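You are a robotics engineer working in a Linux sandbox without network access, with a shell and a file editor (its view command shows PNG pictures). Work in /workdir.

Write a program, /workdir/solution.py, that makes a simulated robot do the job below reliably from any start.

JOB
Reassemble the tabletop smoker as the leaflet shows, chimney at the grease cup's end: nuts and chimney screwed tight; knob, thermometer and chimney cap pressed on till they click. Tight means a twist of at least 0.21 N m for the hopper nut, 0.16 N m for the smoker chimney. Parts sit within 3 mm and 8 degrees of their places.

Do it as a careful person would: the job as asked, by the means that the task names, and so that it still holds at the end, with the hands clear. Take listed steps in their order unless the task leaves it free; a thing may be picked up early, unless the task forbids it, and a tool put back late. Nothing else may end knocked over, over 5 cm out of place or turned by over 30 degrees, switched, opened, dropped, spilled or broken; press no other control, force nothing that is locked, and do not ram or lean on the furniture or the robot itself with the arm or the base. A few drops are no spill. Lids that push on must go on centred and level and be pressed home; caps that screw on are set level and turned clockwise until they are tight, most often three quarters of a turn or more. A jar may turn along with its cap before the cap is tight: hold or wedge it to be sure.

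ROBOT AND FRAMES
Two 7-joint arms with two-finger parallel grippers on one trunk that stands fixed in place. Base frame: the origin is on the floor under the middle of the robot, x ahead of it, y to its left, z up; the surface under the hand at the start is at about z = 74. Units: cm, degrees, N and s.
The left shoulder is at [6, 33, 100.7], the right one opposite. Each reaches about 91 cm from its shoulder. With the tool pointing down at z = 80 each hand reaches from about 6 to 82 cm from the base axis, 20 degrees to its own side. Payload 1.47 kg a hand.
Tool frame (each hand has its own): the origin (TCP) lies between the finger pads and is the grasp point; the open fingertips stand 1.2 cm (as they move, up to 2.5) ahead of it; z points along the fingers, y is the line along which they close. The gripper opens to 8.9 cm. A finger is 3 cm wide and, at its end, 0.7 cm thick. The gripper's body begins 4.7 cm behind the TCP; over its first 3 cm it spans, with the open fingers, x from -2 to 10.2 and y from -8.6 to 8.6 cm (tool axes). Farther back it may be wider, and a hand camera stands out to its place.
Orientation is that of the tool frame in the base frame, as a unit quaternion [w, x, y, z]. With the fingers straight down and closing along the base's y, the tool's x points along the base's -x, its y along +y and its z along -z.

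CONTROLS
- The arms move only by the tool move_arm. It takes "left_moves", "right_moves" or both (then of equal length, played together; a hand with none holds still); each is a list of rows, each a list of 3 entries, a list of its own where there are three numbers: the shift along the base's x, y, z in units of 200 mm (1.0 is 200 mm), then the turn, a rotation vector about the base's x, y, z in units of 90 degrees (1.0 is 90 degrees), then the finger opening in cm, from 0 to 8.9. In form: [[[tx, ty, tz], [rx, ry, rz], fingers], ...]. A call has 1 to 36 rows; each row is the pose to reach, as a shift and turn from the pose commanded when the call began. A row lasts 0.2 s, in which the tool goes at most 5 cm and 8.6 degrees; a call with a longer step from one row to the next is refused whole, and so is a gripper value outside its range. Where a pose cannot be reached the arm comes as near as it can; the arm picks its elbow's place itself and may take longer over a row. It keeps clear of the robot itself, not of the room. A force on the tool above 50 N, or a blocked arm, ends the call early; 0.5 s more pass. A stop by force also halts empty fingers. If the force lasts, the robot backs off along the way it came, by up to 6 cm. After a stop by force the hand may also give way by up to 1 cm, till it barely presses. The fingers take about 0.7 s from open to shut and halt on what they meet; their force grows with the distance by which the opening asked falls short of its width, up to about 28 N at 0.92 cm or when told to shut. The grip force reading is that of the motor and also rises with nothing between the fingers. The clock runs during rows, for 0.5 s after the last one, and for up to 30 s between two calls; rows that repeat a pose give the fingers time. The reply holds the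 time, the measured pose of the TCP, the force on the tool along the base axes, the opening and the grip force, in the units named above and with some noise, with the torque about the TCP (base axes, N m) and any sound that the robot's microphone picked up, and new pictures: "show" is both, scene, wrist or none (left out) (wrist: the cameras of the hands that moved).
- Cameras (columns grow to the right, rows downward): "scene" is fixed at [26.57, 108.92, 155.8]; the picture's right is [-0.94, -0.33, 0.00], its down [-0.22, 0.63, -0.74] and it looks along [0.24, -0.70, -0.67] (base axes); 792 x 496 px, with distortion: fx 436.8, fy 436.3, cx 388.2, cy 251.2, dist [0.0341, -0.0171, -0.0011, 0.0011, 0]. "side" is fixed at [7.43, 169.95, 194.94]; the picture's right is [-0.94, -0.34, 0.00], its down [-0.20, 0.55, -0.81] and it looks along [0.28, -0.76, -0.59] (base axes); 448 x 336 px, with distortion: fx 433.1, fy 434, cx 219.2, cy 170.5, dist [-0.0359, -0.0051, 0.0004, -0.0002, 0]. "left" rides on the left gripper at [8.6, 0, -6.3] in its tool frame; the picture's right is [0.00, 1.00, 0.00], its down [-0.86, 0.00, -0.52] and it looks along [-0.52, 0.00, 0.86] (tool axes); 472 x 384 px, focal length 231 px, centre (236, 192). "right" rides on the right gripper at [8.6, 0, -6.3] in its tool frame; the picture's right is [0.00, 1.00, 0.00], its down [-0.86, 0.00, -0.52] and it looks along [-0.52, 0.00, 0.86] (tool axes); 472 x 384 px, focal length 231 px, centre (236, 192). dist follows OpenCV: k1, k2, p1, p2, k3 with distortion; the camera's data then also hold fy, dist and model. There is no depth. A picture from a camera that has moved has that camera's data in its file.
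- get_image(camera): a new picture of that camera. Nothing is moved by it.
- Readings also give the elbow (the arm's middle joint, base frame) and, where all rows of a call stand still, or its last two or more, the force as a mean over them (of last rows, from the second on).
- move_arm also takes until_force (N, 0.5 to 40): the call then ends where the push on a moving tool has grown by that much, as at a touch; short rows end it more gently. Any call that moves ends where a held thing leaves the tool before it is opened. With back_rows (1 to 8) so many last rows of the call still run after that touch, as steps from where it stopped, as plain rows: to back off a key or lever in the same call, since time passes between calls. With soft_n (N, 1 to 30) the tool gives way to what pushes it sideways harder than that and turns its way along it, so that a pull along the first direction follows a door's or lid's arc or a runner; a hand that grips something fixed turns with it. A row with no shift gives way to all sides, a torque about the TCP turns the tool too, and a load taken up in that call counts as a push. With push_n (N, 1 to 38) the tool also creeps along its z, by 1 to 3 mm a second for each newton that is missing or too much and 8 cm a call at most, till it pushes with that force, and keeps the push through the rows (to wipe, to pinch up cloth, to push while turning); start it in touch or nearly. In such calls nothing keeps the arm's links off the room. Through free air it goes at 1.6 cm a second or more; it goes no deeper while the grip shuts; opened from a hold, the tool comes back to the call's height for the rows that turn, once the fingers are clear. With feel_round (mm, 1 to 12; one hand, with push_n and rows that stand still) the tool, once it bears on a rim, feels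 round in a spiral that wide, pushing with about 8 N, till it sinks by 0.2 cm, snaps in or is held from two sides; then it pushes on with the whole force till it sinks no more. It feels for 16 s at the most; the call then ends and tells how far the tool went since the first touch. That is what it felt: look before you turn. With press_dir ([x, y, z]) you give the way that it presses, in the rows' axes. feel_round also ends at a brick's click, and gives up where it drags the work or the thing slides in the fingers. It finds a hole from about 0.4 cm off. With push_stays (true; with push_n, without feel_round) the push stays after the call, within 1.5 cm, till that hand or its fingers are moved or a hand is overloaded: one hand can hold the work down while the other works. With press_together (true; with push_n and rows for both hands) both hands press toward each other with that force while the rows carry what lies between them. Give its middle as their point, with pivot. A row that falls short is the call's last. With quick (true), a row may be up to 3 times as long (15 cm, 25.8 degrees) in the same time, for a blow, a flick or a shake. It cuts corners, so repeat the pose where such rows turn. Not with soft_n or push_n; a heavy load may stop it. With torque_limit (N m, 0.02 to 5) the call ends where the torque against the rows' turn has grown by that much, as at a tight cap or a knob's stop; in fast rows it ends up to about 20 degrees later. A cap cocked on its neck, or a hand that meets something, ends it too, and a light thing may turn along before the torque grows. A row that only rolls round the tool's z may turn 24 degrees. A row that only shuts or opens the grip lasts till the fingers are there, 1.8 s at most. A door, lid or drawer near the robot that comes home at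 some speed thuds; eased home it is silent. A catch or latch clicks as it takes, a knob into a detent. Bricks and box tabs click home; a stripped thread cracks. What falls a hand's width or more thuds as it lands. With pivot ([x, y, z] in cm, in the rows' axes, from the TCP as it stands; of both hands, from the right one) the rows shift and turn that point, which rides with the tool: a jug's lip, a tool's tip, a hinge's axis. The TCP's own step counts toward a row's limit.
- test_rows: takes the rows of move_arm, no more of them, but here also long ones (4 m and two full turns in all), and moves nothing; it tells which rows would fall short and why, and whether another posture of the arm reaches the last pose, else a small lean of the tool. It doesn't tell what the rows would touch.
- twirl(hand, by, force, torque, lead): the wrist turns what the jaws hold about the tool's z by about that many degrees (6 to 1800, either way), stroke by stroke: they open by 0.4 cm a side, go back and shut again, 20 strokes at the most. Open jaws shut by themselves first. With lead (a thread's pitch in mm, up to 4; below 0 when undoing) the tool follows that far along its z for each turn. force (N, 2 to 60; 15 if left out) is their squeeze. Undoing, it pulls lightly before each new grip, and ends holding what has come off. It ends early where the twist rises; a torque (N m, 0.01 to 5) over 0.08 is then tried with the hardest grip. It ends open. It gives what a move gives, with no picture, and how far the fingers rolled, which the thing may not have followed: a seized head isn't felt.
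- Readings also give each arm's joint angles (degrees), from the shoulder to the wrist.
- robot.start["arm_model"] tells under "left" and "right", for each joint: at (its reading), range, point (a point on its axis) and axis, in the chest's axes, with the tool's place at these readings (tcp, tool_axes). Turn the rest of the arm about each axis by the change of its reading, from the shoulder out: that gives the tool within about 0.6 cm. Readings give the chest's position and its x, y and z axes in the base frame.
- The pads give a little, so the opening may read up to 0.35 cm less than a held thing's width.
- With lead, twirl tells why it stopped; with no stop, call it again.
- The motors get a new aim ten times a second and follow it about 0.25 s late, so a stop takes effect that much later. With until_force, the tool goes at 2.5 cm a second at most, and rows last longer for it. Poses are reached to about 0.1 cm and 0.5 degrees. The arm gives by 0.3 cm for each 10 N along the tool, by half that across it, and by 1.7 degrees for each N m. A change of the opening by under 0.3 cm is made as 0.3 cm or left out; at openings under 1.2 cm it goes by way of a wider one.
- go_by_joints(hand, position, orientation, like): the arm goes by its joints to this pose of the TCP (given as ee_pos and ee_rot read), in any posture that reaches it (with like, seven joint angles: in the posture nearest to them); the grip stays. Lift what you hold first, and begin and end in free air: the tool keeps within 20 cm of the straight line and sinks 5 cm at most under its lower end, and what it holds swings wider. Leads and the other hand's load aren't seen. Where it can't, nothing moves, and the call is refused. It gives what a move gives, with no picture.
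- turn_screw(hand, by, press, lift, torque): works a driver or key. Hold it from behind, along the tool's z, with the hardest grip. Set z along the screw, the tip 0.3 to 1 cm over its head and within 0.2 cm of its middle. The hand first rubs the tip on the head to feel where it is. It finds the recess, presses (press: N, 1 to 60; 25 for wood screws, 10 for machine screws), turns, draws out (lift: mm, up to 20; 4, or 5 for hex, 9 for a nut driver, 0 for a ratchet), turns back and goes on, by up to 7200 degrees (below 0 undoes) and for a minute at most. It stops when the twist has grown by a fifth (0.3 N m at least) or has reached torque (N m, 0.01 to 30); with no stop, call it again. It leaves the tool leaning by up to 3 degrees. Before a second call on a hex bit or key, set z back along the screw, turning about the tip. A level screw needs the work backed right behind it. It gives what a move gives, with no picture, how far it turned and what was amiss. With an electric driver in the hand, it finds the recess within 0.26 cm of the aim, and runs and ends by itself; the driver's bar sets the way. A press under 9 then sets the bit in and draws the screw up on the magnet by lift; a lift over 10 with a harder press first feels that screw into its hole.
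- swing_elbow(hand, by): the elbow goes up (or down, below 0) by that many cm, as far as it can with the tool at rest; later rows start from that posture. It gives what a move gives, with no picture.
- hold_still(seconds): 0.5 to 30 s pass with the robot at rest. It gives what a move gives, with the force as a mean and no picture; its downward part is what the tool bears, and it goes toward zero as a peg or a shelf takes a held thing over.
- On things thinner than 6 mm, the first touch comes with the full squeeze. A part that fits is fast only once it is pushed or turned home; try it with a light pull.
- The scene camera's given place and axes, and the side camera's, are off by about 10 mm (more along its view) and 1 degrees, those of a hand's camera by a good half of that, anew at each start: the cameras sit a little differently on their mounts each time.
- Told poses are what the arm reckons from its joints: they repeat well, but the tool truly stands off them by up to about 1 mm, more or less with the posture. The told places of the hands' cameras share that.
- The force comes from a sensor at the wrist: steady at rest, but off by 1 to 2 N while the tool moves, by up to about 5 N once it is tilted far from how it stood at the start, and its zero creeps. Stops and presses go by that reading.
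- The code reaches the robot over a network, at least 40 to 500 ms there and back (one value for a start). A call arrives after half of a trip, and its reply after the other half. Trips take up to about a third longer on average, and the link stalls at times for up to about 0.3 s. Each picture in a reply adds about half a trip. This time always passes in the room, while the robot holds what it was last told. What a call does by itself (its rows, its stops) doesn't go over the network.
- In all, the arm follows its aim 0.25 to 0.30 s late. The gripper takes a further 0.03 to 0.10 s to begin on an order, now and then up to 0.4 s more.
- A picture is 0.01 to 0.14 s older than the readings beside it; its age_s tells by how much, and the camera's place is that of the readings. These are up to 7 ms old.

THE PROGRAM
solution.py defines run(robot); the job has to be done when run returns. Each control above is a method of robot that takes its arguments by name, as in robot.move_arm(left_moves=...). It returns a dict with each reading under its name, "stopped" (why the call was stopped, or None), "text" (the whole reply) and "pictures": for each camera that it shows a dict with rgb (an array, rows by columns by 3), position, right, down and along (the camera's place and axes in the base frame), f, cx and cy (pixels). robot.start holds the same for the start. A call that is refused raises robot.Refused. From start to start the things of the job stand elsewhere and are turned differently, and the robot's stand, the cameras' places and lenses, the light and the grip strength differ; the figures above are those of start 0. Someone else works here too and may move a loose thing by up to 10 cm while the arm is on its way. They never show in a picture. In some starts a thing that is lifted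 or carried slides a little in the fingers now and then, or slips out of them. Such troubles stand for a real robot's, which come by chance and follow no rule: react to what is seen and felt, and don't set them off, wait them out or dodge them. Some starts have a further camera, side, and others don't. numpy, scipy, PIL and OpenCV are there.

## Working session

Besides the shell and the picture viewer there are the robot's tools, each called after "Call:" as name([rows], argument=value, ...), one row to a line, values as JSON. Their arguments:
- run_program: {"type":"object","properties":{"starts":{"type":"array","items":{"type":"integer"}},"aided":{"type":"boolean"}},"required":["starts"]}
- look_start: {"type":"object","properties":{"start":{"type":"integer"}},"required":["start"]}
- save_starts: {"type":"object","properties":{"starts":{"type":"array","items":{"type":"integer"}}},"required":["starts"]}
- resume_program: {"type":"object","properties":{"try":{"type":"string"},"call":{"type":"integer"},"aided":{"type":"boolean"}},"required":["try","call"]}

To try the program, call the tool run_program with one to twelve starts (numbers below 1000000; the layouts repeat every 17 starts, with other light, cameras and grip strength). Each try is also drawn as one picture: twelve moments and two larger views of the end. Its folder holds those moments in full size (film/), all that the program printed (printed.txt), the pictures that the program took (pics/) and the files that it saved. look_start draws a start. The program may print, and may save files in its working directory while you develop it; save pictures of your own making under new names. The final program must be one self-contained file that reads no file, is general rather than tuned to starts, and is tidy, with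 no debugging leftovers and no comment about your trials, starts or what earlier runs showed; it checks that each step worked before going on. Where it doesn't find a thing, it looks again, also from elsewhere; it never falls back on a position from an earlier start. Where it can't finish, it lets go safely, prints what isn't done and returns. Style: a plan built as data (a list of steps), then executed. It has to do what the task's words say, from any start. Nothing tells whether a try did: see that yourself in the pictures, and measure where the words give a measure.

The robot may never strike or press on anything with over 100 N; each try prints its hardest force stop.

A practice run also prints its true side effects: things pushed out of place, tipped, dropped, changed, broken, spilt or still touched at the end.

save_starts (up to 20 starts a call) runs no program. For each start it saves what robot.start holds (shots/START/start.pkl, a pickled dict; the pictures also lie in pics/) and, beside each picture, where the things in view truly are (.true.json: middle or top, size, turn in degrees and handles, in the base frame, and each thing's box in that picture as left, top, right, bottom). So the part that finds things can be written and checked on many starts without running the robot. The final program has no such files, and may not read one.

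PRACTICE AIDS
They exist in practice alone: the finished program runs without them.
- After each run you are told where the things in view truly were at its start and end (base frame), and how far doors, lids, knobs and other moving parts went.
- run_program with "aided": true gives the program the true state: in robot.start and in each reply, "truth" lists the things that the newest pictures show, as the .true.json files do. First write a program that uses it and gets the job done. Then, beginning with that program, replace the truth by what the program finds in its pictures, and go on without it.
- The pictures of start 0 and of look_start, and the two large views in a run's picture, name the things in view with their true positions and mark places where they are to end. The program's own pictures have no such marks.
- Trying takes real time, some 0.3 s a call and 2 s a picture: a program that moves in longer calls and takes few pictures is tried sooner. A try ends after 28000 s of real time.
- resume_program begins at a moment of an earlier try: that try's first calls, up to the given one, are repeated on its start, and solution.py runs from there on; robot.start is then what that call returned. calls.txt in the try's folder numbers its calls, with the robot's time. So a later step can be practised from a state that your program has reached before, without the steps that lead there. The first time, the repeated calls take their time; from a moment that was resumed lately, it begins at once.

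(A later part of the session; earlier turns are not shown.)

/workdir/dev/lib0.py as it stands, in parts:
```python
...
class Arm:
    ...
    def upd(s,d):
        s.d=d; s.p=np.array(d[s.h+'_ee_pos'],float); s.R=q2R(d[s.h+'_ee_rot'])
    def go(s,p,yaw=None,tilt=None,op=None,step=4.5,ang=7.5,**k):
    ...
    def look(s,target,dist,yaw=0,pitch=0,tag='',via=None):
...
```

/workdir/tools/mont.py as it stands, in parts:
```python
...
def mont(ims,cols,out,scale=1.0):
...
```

View /workdir/v/a.png

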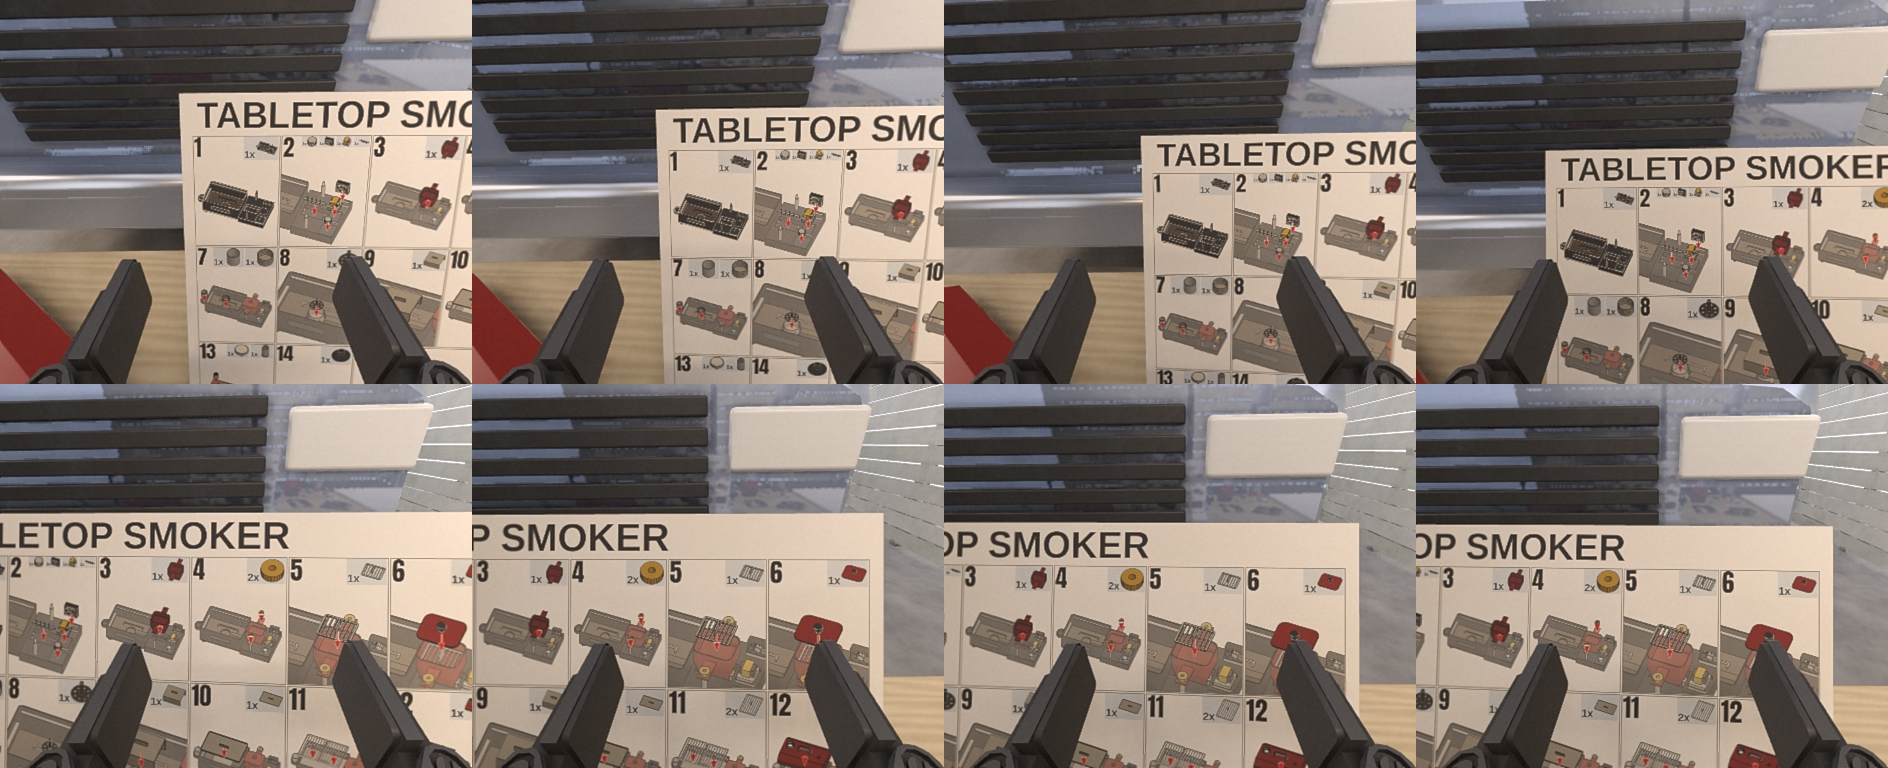

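```bash
cd /workdir; python3 -c "
import cv2,glob,pickle
from tools.mont import mont
F=sorted(glob.glob('runs/003_start0/pics/*left.png'))[1:]
I=[cv2.imread(f) for f in F]
mont([I[0][130:260,185:472],I[4][170:300,0:287],I[7][180:310,100:387]],1,'v/a.png',5)"
```

```text
(no output)
```

View /workdir/v/a.png

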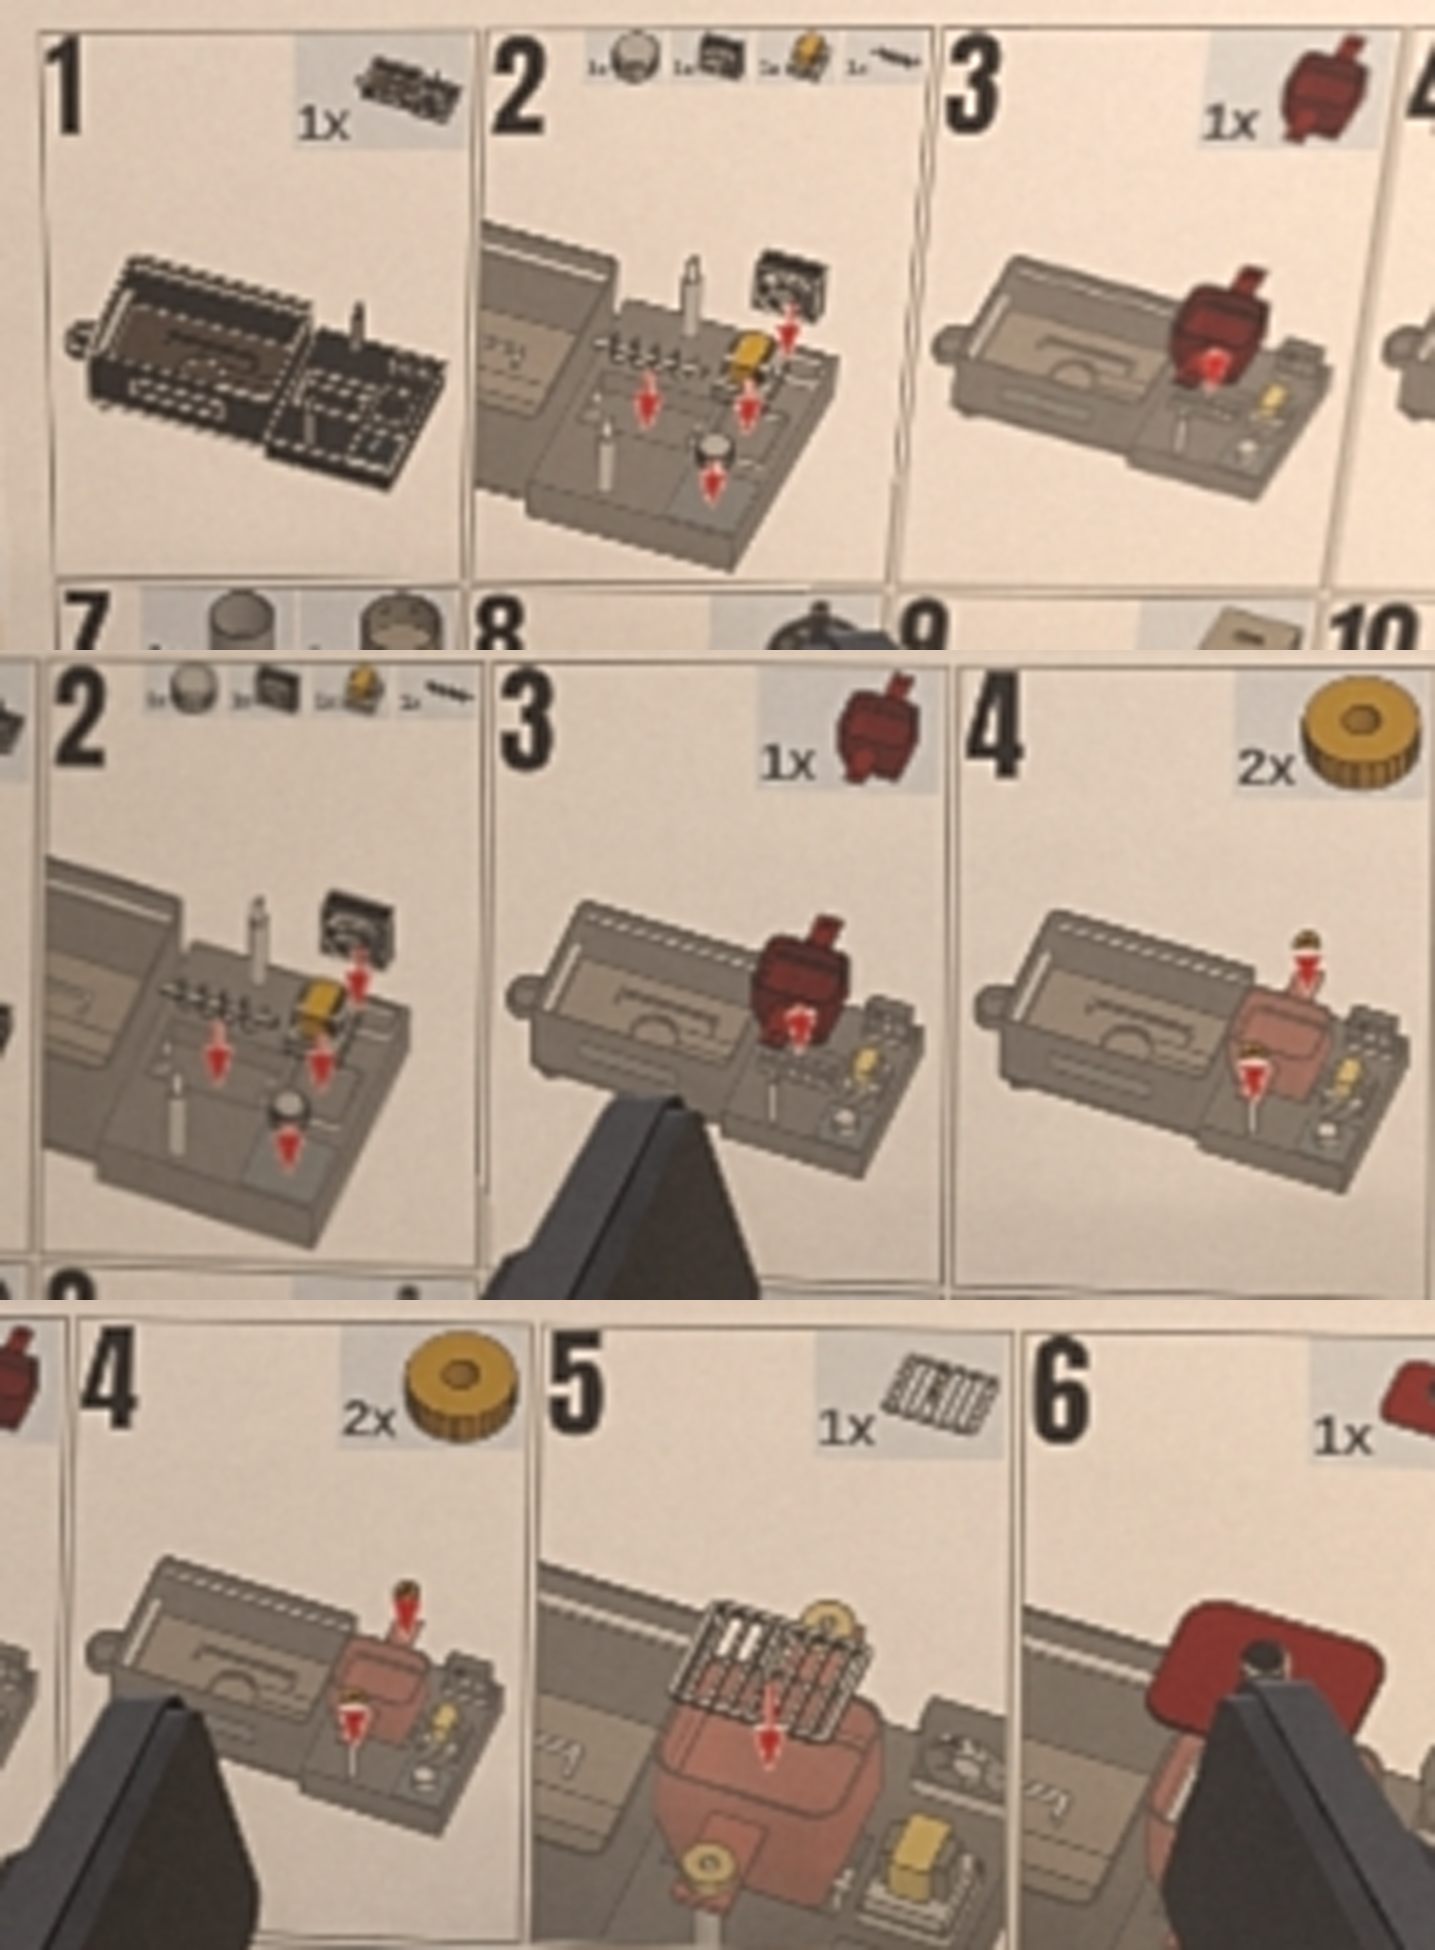

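```bash
cd /workdir; cat > dev/e1.py <<'E'
def run(robot):
    L=Arm(robot,'left'); R=Arm(robot,'right')
    try:
        R.go([35,-50,112],-90)
        for y in (26,14,3):
            L.look([86+2.5,y,74.2+4.3],22,5,45,'leaf')
        for y in (8,18,28):
            L.look([86+7,y,74.2+12],21,5,57,'leaf')
        L.go([60,20,108],5,0)
        for yaw,pitch in ((10,10),(10,35),(90,35),(90,5),(180,25),(180,0),(265,30)):
            for y in ((26,14,0) if yaw in(10,180) else (0,14,26)):
                L.look([61,y,80],26 if pitch<20 else 28,yaw,pitch,'smoker')
        L.go([45,40,112],180,0)
        for yaw,pitch in ((-10,10),(-10,40),(-90,35),(-90,5),(-180,30),(-180,0),(-265,35)):
            R.look([61,-4,80],26 if pitch<20 else 28,yaw,pitch,'deck')
    finally:
        pickle.dump(L.shots+R.shots,open('shots.pkl','wb'))
E
cat dev/lib0.py dev/e1.py > solution.py
```

```text
(no output)
```

Call:
run_program(starts=[0])

```text
start 0: the program crashed; ended at 17 s after 14 calls; force stops 0; side effects: none; picture: runs/004_start0/film.png
truly, at the start (base frame, cm): pellet auger middle [47.4, -35.0, 75.2], turned 153.0 degrees; auger motor middle [38.9, 5.6, 76.3], turned -162.0 degrees; draft fan middle [34.5, 31.6, 76.8], turned -61.0 degrees; small pellet hopper middle [55.1, -21.6, 78.5], turned -97.0 degrees; hopper guard middle [60.6, -43.6, 75.2], turned 112.0 degrees; hopper cover middle [40.2, -46.1, 75.5], turned 168.0 degrees; fire pot middle [35.1, 40.3, 75.8], turned -143.0 degrees; burn plate middle [37.4, 24.5, 76.0], turned -95.0 degrees; heat baffle middle [36.5, 51.9, 77.1], turned -176.0 degrees; small drip pan middle [53.0, 56.6, 74.9], turned -86.0 degrees; half grate middle [78.4, -22.4, 75.2], turned -89.0 degrees; half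 grate middle [84.3, -40.6, 75.2], turned -60.0 degrees; grease cup middle [43.5, 14.3, 76.4], turned 67.0 degrees; smoker hood middle [87.6, 59.6, 79.5], turned 59.0 degrees; control knob middle [51.9, -45.6, 74.9], turned 175.0 degrees; hopper nut middle [38.8, -26.6, 74.7], turned -100.0 degrees
truly, at the end (base frame, cm): pellet auger middle [47.4, -35.0, 75.2], turned 153.0 degrees; auger motor middle [38.9, 5.6, 76.3], turned -162.0 degrees; draft fan middle [34.5, 31.6, 76.8], turned -61.0 degrees; small pellet hopper middle [55.1, -21.6, 78.5], turned -97.0 degrees; hopper guard middle [60.6, -43.6, 75.2], turned 112.0 degrees; hopper cover middle [40.2, -46.1, 75.5], turned 168.0 degrees; fire pot middle [35.1, 40.3, 75.8], turned -143.0 degrees; burn plate middle [37.4, 24.5, 76.0], turned -95.0 degrees; heat baffle middle [36.5, 51.9, 77.1], turned -176.0 degrees; small drip pan middle [53.0, 56.6, 74.9], turned -86.0 degrees; half grate middle [78.4, -22.4, 75.2], turned -89.0 degrees; half grate middle [84.3, -40.6, 75.2], turned -60.0 degrees; grease cup middle [43.5, 14.3, 76.4], turned 67.0 degrees; smoker hood middle [87.6, 59.6, 79.5], turned 59.0 degrees; control knob middle [51.9, -45.6, 74.9], turned 175.0 degrees; hopper nut middle [38.8, -26.6, 74.7], turned -100.0 degrees
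leaf err 11.109164543638096 None [8.8, 70.9, -9.9, 20.9, 6.9, 74.7, -169.5]
leaf err 20.989709204720693 None [10.1, 68.6, -9.4, 25.3, 6.1, 72.6, -168.1]
leaf err 16.41156748732368 None [9.9, 73.5, -8.2, 15.8, 4.5, 76.2, -166.9]
Traceback (most recent call last):
  File "solution.py", line 55, in run
    L.look([86+7,y,74.2+12],21,5,57,'leaf')
    ~~~~~~^^^^^^^^^^^^^^^^^^^^^^^^^^^^^^^^^
  File "solution.py", line 43, in look
    d=s.go(p,yaw,pitch-31.2)
  File "solution.py", line 29, in go
    d=s.r.move_arm(**{s.h+'_moves':rows},**k); s.upd(d)
Refused: row 1 steps farther than a row can; nothing moved
```

```bash
cd /workdir; python3 -c "
import cv2,glob,pickle
from tools.mont import mont
S=pickle.load(open(sorted(glob.glob('runs/*/shots.pkl'))[-1],'rb'))
mont([s['pic']['rgb'][::-1,::-1,::-1][60:340,60:410] for s in S[:6]],3,'v/a.png',1.8)
mont([s['pic']['rgb'][:,:,::-1] for s in S[6:]],6,'v/b.png',0.66)"
```

```text
Traceback (most recent call last):
  File "<string>", line 6, in <module>
    mont([s['pic']['rgb'][:,:,::-1] for s in S[6:]],6,'v/b.png',0.66)
    ~~~~^^^^^^^^^^^^^^^^^^^^^^^^^^^^^^^^^^^^^^^^^^^^^^^^^^^^^^^^^^^^^
  File "/workdir/tools/mont.py", line 5, in mont
    h=max(i.shape[0] for i in ims); w=max(i.shape[1] for i in ims)
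ValueError: max() iterable argument is empty
```

View /workdir/v/a.png

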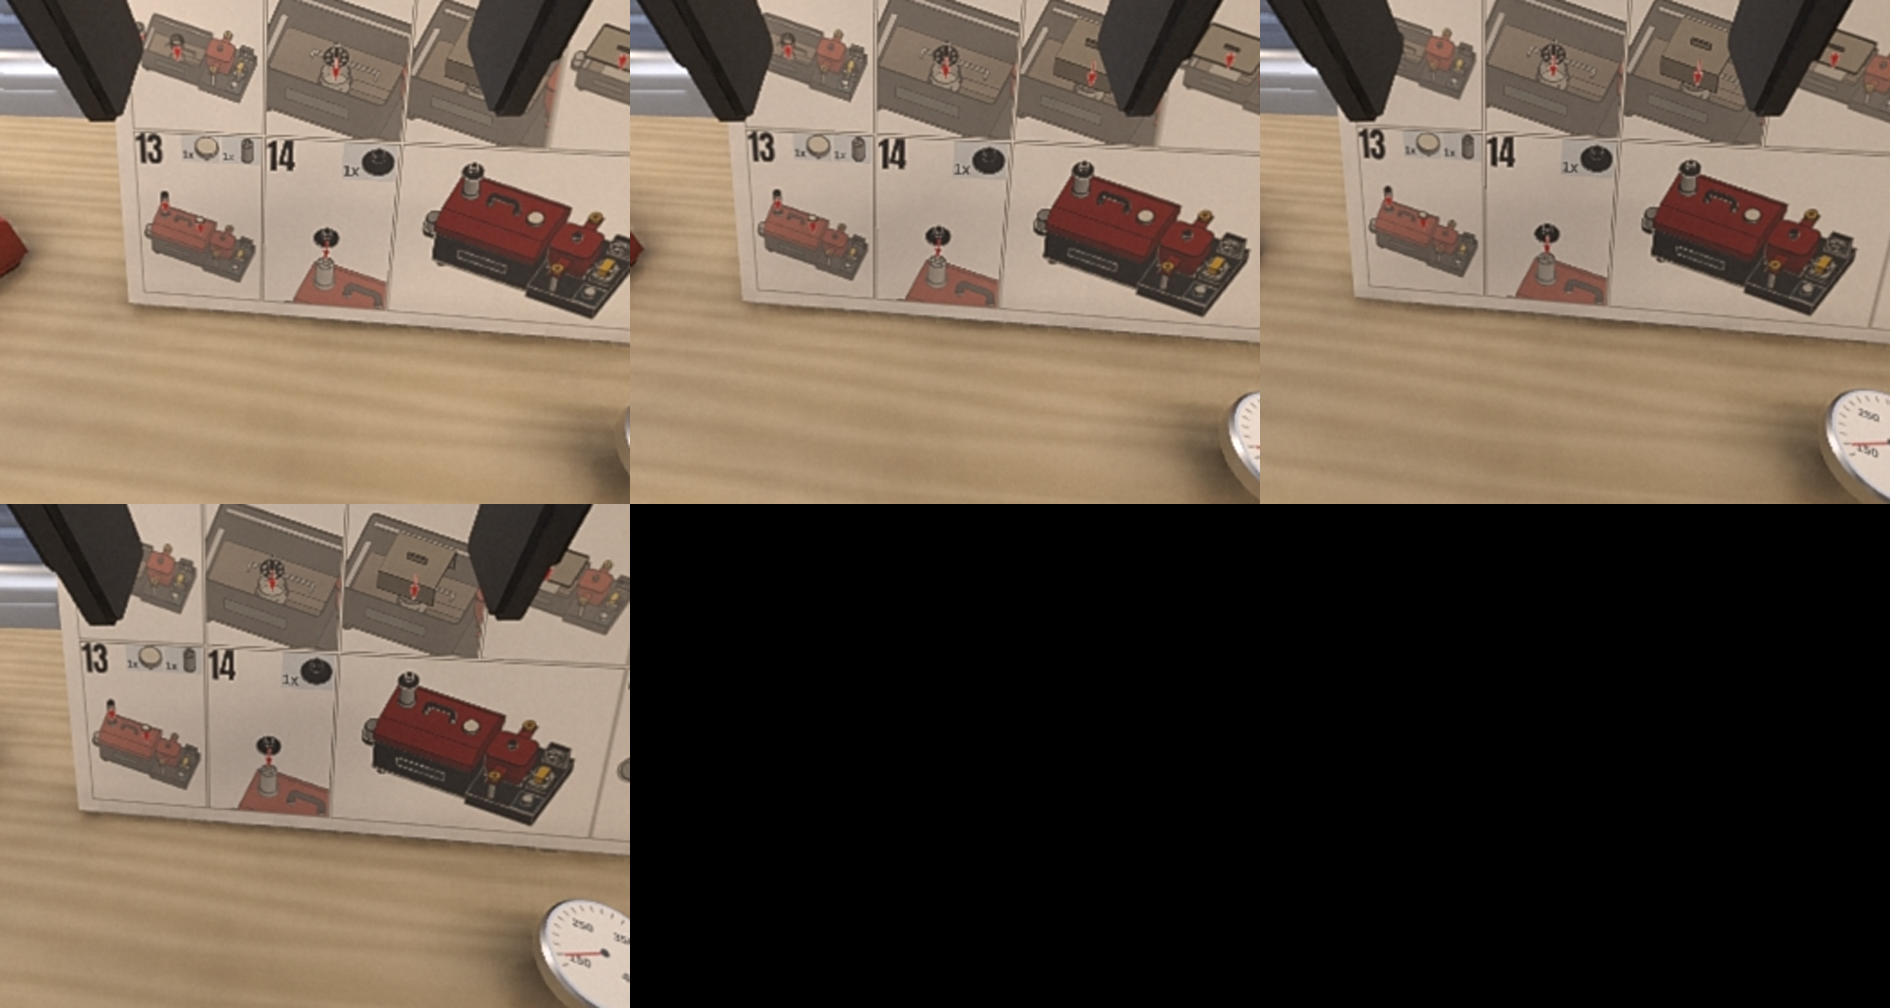

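View /workdir/v/b.png

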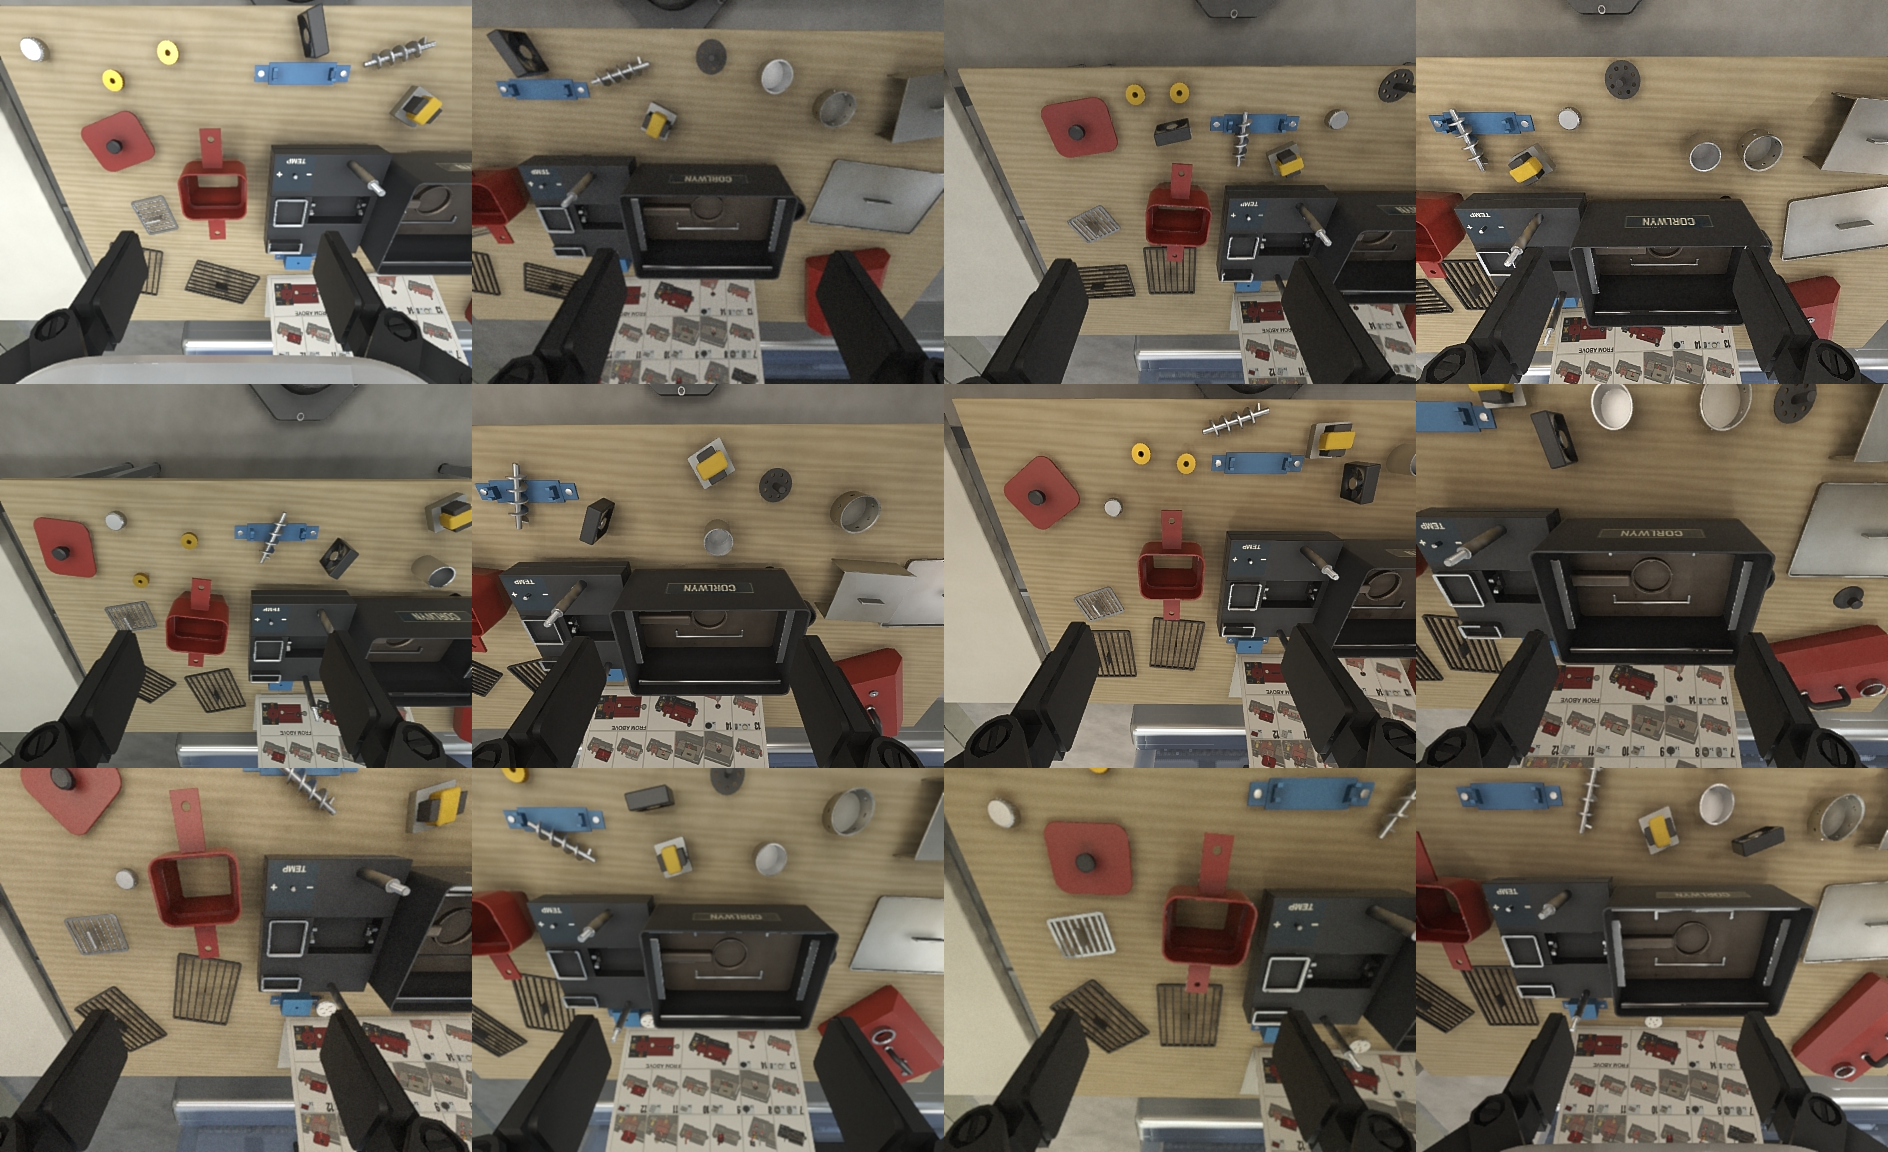

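```bash
cd /workdir; cat > dev/e1.py <<'E'
def short(d):
    return ' | '.join(l for l in d['text'].split('\n') if not l.startswith(('right_','chest')))
def run(robot):
    L=Arm(robot,'left'); R=Arm(robot,'right')
    print(robot.test_rows(left_moves=[[[1,0,0],[0,0,0],8.9],[[2.5,0,0],[0,0,0],8.9]]))
    print(robot.test_rows(left_moves=[[[0.5,0.5,0],[0,0,1],8.9],[[.5,0.5,0],[0,0,2],8.9],[[.5,0.5,0],[0,0,3],8.9]]))
    print(robot.test_rows(left_moves=[[[0.5,0.5,0],[0,0,-1],8.9]]))
    R.go([35,-50,112],-90)
    print(short(L.go([60,45,105],180)))
    print(short(L.go([90,45,105],180)))
    print(short(robot.move_arm(left_moves=[[[-.2,0,0],[0,0,0],8.9]])))
    L.upd(robot.move_arm(left_moves=[[[-.2,0,0],[0,0,0],8.9]]))
    print(short(L.d))
    print(short(robot.hold_still(seconds=.5)))
    t=time.time()
    for i in range(5): d=robot.get_image(camera='left')
    print('pic',time.time()-t,d.keys(),d['text']); t=time.time()
    for i in range(5): d=robot.hold_still(seconds=.5)
    print('hold',time.time()-t); t=time.time()
    d=robot.hold_still(seconds=10)
    print('hold10',time.time()-t); t=time.time()
    d=robot.move_arm(left_moves=[[[-.2,0,0],[0,0,0],8.9]],show='wrist')
    print('move',time.time()-t,d['pictures'].keys(),d['pictures']['left']['age_s'],d['pictures']['left']['position'],d['left_ee_pos'],d['left_ee_rot']); t=time.time()
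    d=robot.get_image(camera='left'); print(d['pictures']['left']['position'])
    import os; print(os.cpu_count(), os.getcwd())
    t=time.time(); a=np.random.rand(1500,1500); b=a@a; print(time.time()-t)
E
cat dev/lib0.py dev/e1.py > solution.py
```

```text
(no output)
```

Call:
run_program(starts=[0])

```text
start 0: the program ran to its end; ended at 35 s after 22 calls; force stops 0; side effects: none; picture: runs/005_start0/film.png
truly, at the start (base frame, cm): pellet auger middle [47.4, -35.0, 75.2], turned 153.0 degrees; auger motor middle [38.9, 5.6, 76.3], turned -162.0 degrees; draft fan middle [34.5, 31.6, 76.8], turned -61.0 degrees; small pellet hopper middle [55.1, -21.6, 78.5], turned -97.0 degrees; hopper guard middle [60.6, -43.6, 75.2], turned 112.0 degrees; hopper cover middle [40.2, -46.1, 75.5], turned 168.0 degrees; fire pot middle [35.1, 40.3, 75.8], turned -143.0 degrees; burn plate middle [37.4, 24.5, 76.0], turned -95.0 degrees; heat baffle middle [36.5, 51.9, 77.1], turned -176.0 degrees; small drip pan middle [53.0, 56.6, 74.9], turned -86.0 degrees; half grate middle [78.4, -22.4, 75.2], turned -89.0 degrees; half grate middle [84.3, -40.6, 75.2], turned -60.0 degrees; grease cup middle [43.5, 14.3, 76.4], turned 67.0 degrees; smoker hood middle [87.6, 59.6, 79.5], turned 59.0 degrees; control knob middle [51.9, -45.6, 74.9], turned 175.0 degrees; hopper nut middle [38.8, -26.6, 74.7], turned -100.0 degrees
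truly, at the end (base frame, cm): pellet auger middle [47.4, -35.0, 75.2], turned 153.0 degrees; auger motor middle [38.9, 5.6, 76.3], turned -162.0 degrees; draft fan middle [34.5, 31.6, 76.8], turned -61.0 degrees; small pellet hopper middle [55.1, -21.6, 78.5], turned -97.0 degrees; hopper guard middle [60.6, -43.6, 75.2], turned 112.0 degrees; hopper cover middle [40.2, -46.1, 75.5], turned 168.0 degrees; fire pot middle [35.1, 40.3, 75.8], turned -143.0 degrees; burn plate middle [37.4, 24.5, 76.0], turned -95.0 degrees; heat baffle middle [36.5, 51.9, 77.1], turned -176.0 degrees; small drip pan middle [53.0, 56.6, 74.9], turned -86.0 degrees; half grate middle [78.4, -22.4, 75.2], turned -89.0 degrees; half grate middle [84.3, -40.6, 75.2], turned -60.0 degrees; grease cup middle [43.5, 14.3, 76.4], turned 67.0 degrees; smoker hood middle [87.6, 59.6, 79.5], turned 59.0 degrees; control knob middle [51.9, -45.6, 74.9], turned 175.0 degrees; hopper nut middle [38.8, -26.6, 74.7], turned -100.0 degrees
w 1: joint 7 at its end (1 is at the shoulder); short by 2.3 cm and 15.0 degrees; another posture of the arm reaches the last pose)', 'pictures': {}}
time_s: 9.6 | left_ee_pos: [59.95, 45.04, 104.98] | left_ee_rot: [0.001, 1.0, 0.0, 0.0] | left_wrist_force: [-0.1, -0.3, 0.2] | left_wrist_torque: [0.04, -0.01, -0.01] | left_opening: 8.88 | left_gripper_force: 0.1 | left_joint angles: [6.0, 15.9, -22.4, 84.5, 6.2, 80.8, -16.7] | left_elbow: [18.81, 33.7, 127.49] | left joints allow a turn about the tool's z of: [160.0, -200.0]
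time_s: 11.1 | left_ee_pos: [70.57, 44.81, 104.87] | left_ee_rot: [-0.003, 1.0, -0.002, -0.001] | left_wrist_force: [-0.1, -0.1, -0.3] | left_wrist_torque: [0.0, -0.01, -0.01] | left_opening: 8.88 | left_gripper_force: 0.0 | left_joint angles: [-5.3, 51.3, -18.1, 27.8, 13.9, 101.9, -14.3] | left_elbow: [31.71, 37.02, 115.1] | left hand out of reach, approached as far as the arm can: row 3 (row 3: the arm is stretched; short by 2.3 cm and 0.0 degrees) | left joints allow a turn about the tool's z of: [170.0, -190.0]
time_s: 12.2 | left_ee_pos: [66.56, 44.84, 104.88] | left_ee_rot: [-0.003, 1.0, -0.002, 0.0] | left_wrist_force: [-0.3, -0.3, 0.1] | left_wrist_torque: [0.05, -0.04, 0.0] | left_opening: 8.88 | left_gripper_force: 0.0 | left_joint angles: [1.9, 32.2, -21.0, 61.2, 10.6, 88.3, -16.7] | left_elbow: [25.81, 34.2, 122.92] | left joints allow a turn about the tool's z of: [170.0, -200.0]
time_s: 13.2 | left_ee_pos: [62.56, 44.79, 104.63] | left_ee_rot: [-0.003, 1.0, -0.003, -0.002] | left_wrist_force: [0.3, -0.1, -1.1] | left_wrist_torque: [0.0, 0.05, 0.01] | left_opening: 8.88 | left_gripper_force: 0.1 | left_joint angles: [5.0, 21.8, -21.8, 77.1, 7.6, 82.7, -16.8] | left_elbow: [21.5, 33.6, 126.11] | left joints allow a turn about the tool's z of: [160.0, -200.0]
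time_s: 14.4 | left_ee_pos: [62.52, 44.87, 104.89] | left_ee_rot: [-0.003, 1.0, -0.002, 0.0] | left_wrist_force: [0.1, -0.2, -0.1] | left_mean force: [0.08, -0.25, -0.12] | left_wrist_torque: [0.03, 0.02, 0.0] | left_opening: 8.88 | left_gripper_force: 0.0 | left_joint angles: [4.9, 21.7, -21.9, 76.8, 7.7, 82.9, -16.8] | left_elbow: [21.5, 33.6, 126.11]
pic 5.045660972595215 dict_keys(['stopped', 'text', 'taken', 'pictures']) taken
hold 7.5158796310424805
hold10 9.497872829437256
move 2.650700092315674 dict_keys(['left']) 0.123 [ 67.2   44.77 111.22] [58.6, 44.91, 104.91] [-0.003, 1.0, -0.002, 0.001]
[ 67.21  44.75 111.17]
2 /workdir/runs/005_start0
0.31189513206481934
```

```bash
cd /workdir; cat $(ls -d runs/* | tail -1)/printed.txt
```

```text
{'stopped': None, 'text': 'left hand would fall short: row 2 (row 2: the arm is stretched; short by 25.4 cm and 0.0 degrees; no clear posture reaches the last pose from here)', 'left hand would fall short': 'row 2 (row 2: the arm is stretched; short by 25.4 cm and 0.0 degrees; no clear posture reaches the last pose from here)', 'pictures': {}}
{'stopped': None, 'text': 'every row is in reach', 'every row is in reach': '', 'pictures': {}}
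{'stopped': None, 'text': 'left hand would fall short: row 1 (row 1: joint 7 at its end (1 is at the shoulder); short by 2.3 cm and 15.0 degrees; another posture of the arm reaches the last pose)', 'left hand would fall short': 'row 1 (row 1: joint 7 at its end (1 is at the shoulder); short by 2.3 cm and 15.0 degrees; another posture of the arm reaches the last pose)', 'pictures': {}}
time_s: 9.6 | left_ee_pos: [59.95, 45.04, 104.98] | left_ee_rot: [0.001, 1.0, 0.0, 0.0] | left_wrist_force: [-0.1, -0.3, 0.2] | left_wrist_torque: [0.04, -0.01, -0.01] | left_opening: 8.88 | left_gripper_force: 0.1 | left_joint angles: [6.0, 15.9, -22.4, 84.5, 6.2, 80.8, -16.7] | left_elbow: [18.81, 33.7, 127.49] | left joints allow a turn about the tool's z of: [160.0, -200.0]
time_s: 11.1 | left_ee_pos: [70.57, 44.81, 104.87] | left_ee_rot: [-0.003, 1.0, -0.002, -0.001] | left_wrist_force: [-0.1, -0.1, -0.3] | left_wrist_torque: [0.0, -0.01, -0.01] | left_opening: 8.88 | left_gripper_force: 0.0 | left_joint angles: [-5.3, 51.3, -18.1, 27.8, 13.9, 101.9, -14.3] | left_elbow: [31.71, 37.02, 115.1] | left hand out of reach, approached as far as the arm can: row 3 (row 3: the arm is stretched; short by 2.3 cm and 0.0 degrees) | left joints allow a turn about the tool's z of: [170.0, -190.0]
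time_s: 12.2 | left_ee_pos: [66.56, 44.84, 104.88] | left_ee_rot: [-0.003, 1.0, -0.002, 0.0] | left_wrist_force: [-0.3, -0.3, 0.1] | left_wrist_torque: [0.05, -0.04, 0.0] | left_opening: 8.88 | left_gripper_force: 0.0 | left_joint angles: [1.9, 32.2, -21.0, 61.2, 10.6, 88.3, -16.7] | left_elbow: [25.81, 34.2, 122.92] | left joints allow a turn about the tool's z of: [170.0, -200.0]
time_s: 13.2 | left_ee_pos: [62.56, 44.79, 104.63] | left_ee_rot: [-0.003, 1.0, -0.003, -0.002] | left_wrist_force: [0.3, -0.1, -1.1] | left_wrist_torque: [0.0, 0.05, 0.01] | left_opening: 8.88 | left_gripper_force: 0.1 | left_joint angles: [5.0, 21.8, -21.8, 77.1, 7.6, 82.7, -16.8] | left_elbow: [21.5, 33.6, 126.11] | left joints allow a turn about the tool's z of: [160.0, -200.0]
time_s: 14.4 | left_ee_pos: [62.52, 44.87, 104.89] | left_ee_rot: [-0.003, 1.0, -0.002, 0.0] | left_wrist_force: [0.1, -0.2, -0.1] | left_mean force: [0.08, -0.25, -0.12] | left_wrist_torque: [0.03, 0.02, 0.0] | left_opening: 8.88 | left_gripper_force: 0.0 | left_joint angles: [4.9, 21.7, -21.9, 76.8, 7.7, 82.9, -16.8] | left_elbow: [21.5, 33.6, 126.11]
pic 5.045660972595215 dict_keys(['stopped', 'text', 'taken', 'pictures']) taken
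hold 7.5158796310424805
hold10 9.497872829437256
move 2.650700092315674 dict_keys(['left']) 0.123 [ 67.2   44.77 111.22] [58.6, 44.91, 104.91] [-0.003, 1.0, -0.002, 0.001]
[ 67.21  44.75 111.17]
2 /workdir/runs/005_start0
0.31189513206481934
```

```bash
cd /workdir; cat > dev/lib0.py <<'E'
import numpy as np, cv2, pickle, time
from scipy.spatial.transform import Rotation as Rot
def q2R(q): return Rot.from_quat([q[1],q[2],q[3],q[0]]).as_matrix()
def rz(a): return Rot.from_euler('z',a,degrees=True).as_matrix()
def ry(a): return Rot.from_euler('y',a,degrees=True).as_matrix()
DOWN=np.diag([-1.,1,-1])
CAMP=np.array([8.6,0,-6.3]); 
CAMR=np.array([[0,1,0],[-0.855,0,-0.5185],[-0.5185,0,0.855]]).T
def ori(yaw,tilt): return rz(yaw)@ry(-tilt)@DOWN
class Arm:
    def __init__(s,robot,hand):
        s.r=robot; s.h=hand; s.upd(robot.start); s.open=8.9; s.shots=[]; s.yaw=0 if hand=='left' else 360; s.tilt=0
        s.cp,s.cR=s.p,s.R; s.sh=np.array([6,33 if hand=='left' else -33,100.7])
    def upd(s,d):
        s.d=d; s.p=np.array(d[s.h+'_ee_pos'],float); s.R=q2R(d[s.h+'_ee_rot'])
    def reach(s,p,R):
        w=p-24.7*R[:,2]-s.sh; z=R[:,2]; a=w@z; return np.hypot(a,np.linalg.norm(w-a*z)-7.6)
    def go(s,p,yaw=None,tilt=None,op=None,step=4.5,ang=7.5,still=0,**k):
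        yaw=s.yaw if yaw is None else yaw; tilt=s.tilt if tilt is None else tilt
        if op is not None: s.open=op
        p=np.array(p,float); p0=s.cp.copy()
        n=int(max(1,np.ceil(np.linalg.norm(p-p0)/step),np.ceil(np.hypot(yaw-s.yaw,tilt-s.tilt)/ang)))
        P=[(p0+(p-p0)*t,ori(s.yaw+(yaw-s.yaw)*t,s.tilt+(tilt-s.tilt)*t)) for t in np.arange(1,n+1)/n]
        P+=[P[-1]]*still
        s.yaw,s.tilt=yaw,tilt
        for i in range(0,len(P),20):
            rows=[[list((a-s.cp)/20),list(Rot.from_matrix(B@s.cR.T).as_rotvec(degrees=True)/90),s.open] for a,B in P[i:i+20]]
            d=s.r.move_arm(**{s.h+'_moves':rows},**(k if i+20>=len(P) else {})); s.upd(d)
            s.cp,s.cR=P[i:i+20][-1]
            if d['stopped'] or 'out of reach' in d['text']:
                print(d['stopped'],[l for l in d['text'].split('\n') if 'out of reach' in l],p,yaw,tilt); s.cp,s.cR=s.p,s.R
        return d
    def look(s,target,dist,yaw=0,pitch=0,tag='',via=None):
        R=ori(yaw,pitch-31.2)
        along=R@CAMR[:,2]
        p=np.array(target,float)-dist*along-R@CAMP
        if s.reach(p,R)>63.5: print('skip',tag,yaw,pitch,s.reach(p,R)); return
        if via:
            if s.p[2]<via-1: s.go([s.p[0],s.p[1],via])
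            s.go([p[0],p[1],max(via,p[2])],yaw,pitch-31.2)
        d=s.go(p,yaw,pitch-31.2,still=3,show='wrist')
        s.shots.append(dict(tag=tag,hand=s.h,pic=d['pictures'][s.h],p=s.p,R=s.R,j=s.d[s.h+'_joint angles']))
E
cat > dev/e1.py <<'E'
def run(robot):
    L=Arm(robot,'left'); R=Arm(robot,'right')
    try:
        R.go([35,-50,112],270)
        L.go([55,20,108],15,0)
        L.look([88,4,78],27,10,45,'leaf')
        L.go([55,20,108],15,0)
        k=0
        for yaw,pitch in ((20,10),(20,40),(90,35),(90,5),(180,30),(180,0),(265,30)):
            for y in ((26,13,0) if k%2 else (0,13,26)):
                L.look([61,y,80],26 if pitch<20 else 28,yaw,pitch,'smoker')
            k+=1
        L.go([45,45,112],180,0)
        for yaw,pitch in ((350,10),(350,40),(270,35),(270,5),(180,30),(180,0),(95,35)):
            R.look([61,-4,80],24 if pitch<20 else 26,yaw,pitch,'deck')
    finally:
        pickle.dump(L.shots+R.shots,open('shots.pkl','wb'))
E
cat dev/lib0.py dev/e1.py > solution.py
```

```text
(no output)
```

Call:
run_program(starts=[0,8])

```text
start 0: the program ran to its end; ended at 73 s after 28 calls; force stops 0; side effects: none; picture: runs/006_start0/film.png
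truly, at the start (base frame, cm): pellet auger middle [47.4, -35.0, 75.2], turned 153.0 degrees; auger motor middle [38.9, 5.6, 76.3], turned -162.0 degrees; draft fan middle [34.5, 31.6, 76.8], turned -61.0 degrees; small pellet hopper middle [55.1, -21.6, 78.5], turned -97.0 degrees; hopper guard middle [60.6, -43.6, 75.2], turned 112.0 degrees; hopper cover middle [40.2, -46.1, 75.5], turned 168.0 degrees; fire pot middle [35.1, 40.3, 75.8], turned -143.0 degrees; burn plate middle [37.4, 24.5, 76.0], turned -95.0 degrees; heat baffle middle [36.5, 51.9, 77.1], turned -176.0 degrees; small drip pan middle [53.0, 56.6, 74.9], turned -86.0 degrees; half grate middle [78.4, -22.4, 75.2], turned -89.0 degrees; half grate middle [84.3, -40.6, 75.2], turned -60.0 degrees; grease cup middle [43.5, 14.3, 76.4], turned 67.0 degrees; smoker hood middle [87.6, 59.6, 79.5], turned 59.0 degrees; control knob middle [51.9, -45.6, 74.9], turned 175.0 degrees; hopper nut middle [38.8, -26.6, 74.7], turned -100.0 degrees
truly, at the end (base frame, cm): pellet auger middle [47.4, -35.0, 75.2], turned 153.0 degrees; auger motor middle [38.9, 5.6, 76.3], turned -162.0 degrees; draft fan middle [34.5, 31.6, 76.8], turned -61.0 degrees; small pellet hopper middle [55.1, -21.6, 78.5], turned -97.0 degrees; hopper guard middle [60.6, -43.6, 75.2], turned 112.0 degrees; hopper cover middle [40.2, -46.1, 75.5], turned 168.0 degrees; fire pot middle [35.1, 40.3, 75.8], turned -143.0 degrees; burn plate middle [37.4, 24.5, 76.0], turned -95.0 degrees; heat baffle middle [36.5, 51.9, 77.1], turned -176.0 degrees; small drip pan middle [53.0, 56.6, 74.9], turned -86.0 degrees; half grate middle [78.4, -22.4, 75.2], turned -89.0 degrees; half grate middle [84.3, -40.6, 75.2], turned -60.0 degrees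; grease cup middle [43.5, 14.3, 76.4], turned 67.0 degrees; smoker hood middle [87.6, 59.6, 79.5], turned 59.0 degrees; control knob middle [51.9, -45.6, 74.9], turned 175.0 degrees; hopper nut middle [38.8, -26.6, 74.7], turned -100.0 degrees
skip leaf 10 45 68.3437212153463
skip smoker 20 10 66.9273054430487
skip smoker 90 35 65.07252239973946
skip smoker 180 30 64.62575836416715
skip deck 350 10 66.36169126855853

start 8: the program ran to its end; ended at 70 s after 28 calls; force stops 0; side effects: none; picture: runs/006_start8/film.png
truly, at the start (base frame, cm): pellet auger middle [35.1, -10.7, 75.5], turned 175.0 degrees; auger motor middle [37.8, 1.0, 76.3], turned -56.0 degrees; draft fan middle [44.6, -17.4, 76.8], turned -11.0 degrees; small pellet hopper middle [53.5, -27.0, 78.5], turned -90.0 degrees; hopper guard middle [61.6, -40.8, 75.2], turned 89.0 degrees; hopper cover middle [49.4, -41.5, 75.5], turned -65.0 degrees; fire pot middle [40.8, 29.8, 75.8], turned 94.0 degrees; burn plate middle [31.3, 14.6, 76.0], turned 71.0 degrees; heat baffle middle [39.1, 44.0, 77.1], turned 14.0 degrees; small drip pan middle [57.7, 50.3, 74.9], turned -82.0 degrees; half grate middle [77.6, -26.7, 75.2], turned -94.0 degrees; half grate middle [80.1, -46.0, 75.2], turned -40.0 degrees; grease cup middle [39.7, 20.6, 76.4], turned -107.0 degrees; smoker hood middle [84.2, 49.8, 79.5], turned -173.0 degrees; control knob middle [50.0, -55.4, 74.9], turned -96.0 degrees; hopper nut middle [35.1, -27.0, 74.7], turned -42.0 degrees
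truly, at the end (base frame, cm): pellet auger middle [35.1, -10.7, 75.5], turned 175.0 degrees; auger motor middle [37.8, 1.0, 76.3], turned -56.0 degrees; draft fan middle [44.6, -17.4, 76.8], turned -11.0 degrees; small pellet hopper middle [53.5, -27.0, 78.5], turned -90.0 degrees; hopper guard middle [61.6, -40.8, 75.2], turned 89.0 degrees; hopper cover middle [49.4, -41.5, 75.5], turned -65.0 degrees; fire pot middle [40.8, 29.8, 75.8], turned 94.0 degrees; burn plate middle [31.3, 14.6, 76.0], turned 71.0 degrees; heat baffle middle [39.1, 44.0, 77.1], turned 14.0 degrees; small drip pan middle [57.7, 50.3, 74.9], turned -82.0 degrees; half grate middle [77.6, -26.7, 75.2], turned -94.0 degrees; half grate middle [80.1, -46.0, 75.2], turned -40.0 degrees; grease cup middle [39.7, 20.6, 76.4], turned -107.0 degrees; smoker hood middle [84.2, 49.8, 79.5], turned -173.0 degrees; control knob middle [50.0, -55.4, 74.9], turned -96.0 degrees; hopper nut middle [35.1, -27.0, 74.7], turned -42.0 degrees
skip leaf 10 45 68.3437212153463
skip smoker 20 10 66.9273054430487
skip smoker 90 35 65.07252239973946
skip smoker 180 30 64.62575836416715
skip deck 350 10 66.36169126855853
```

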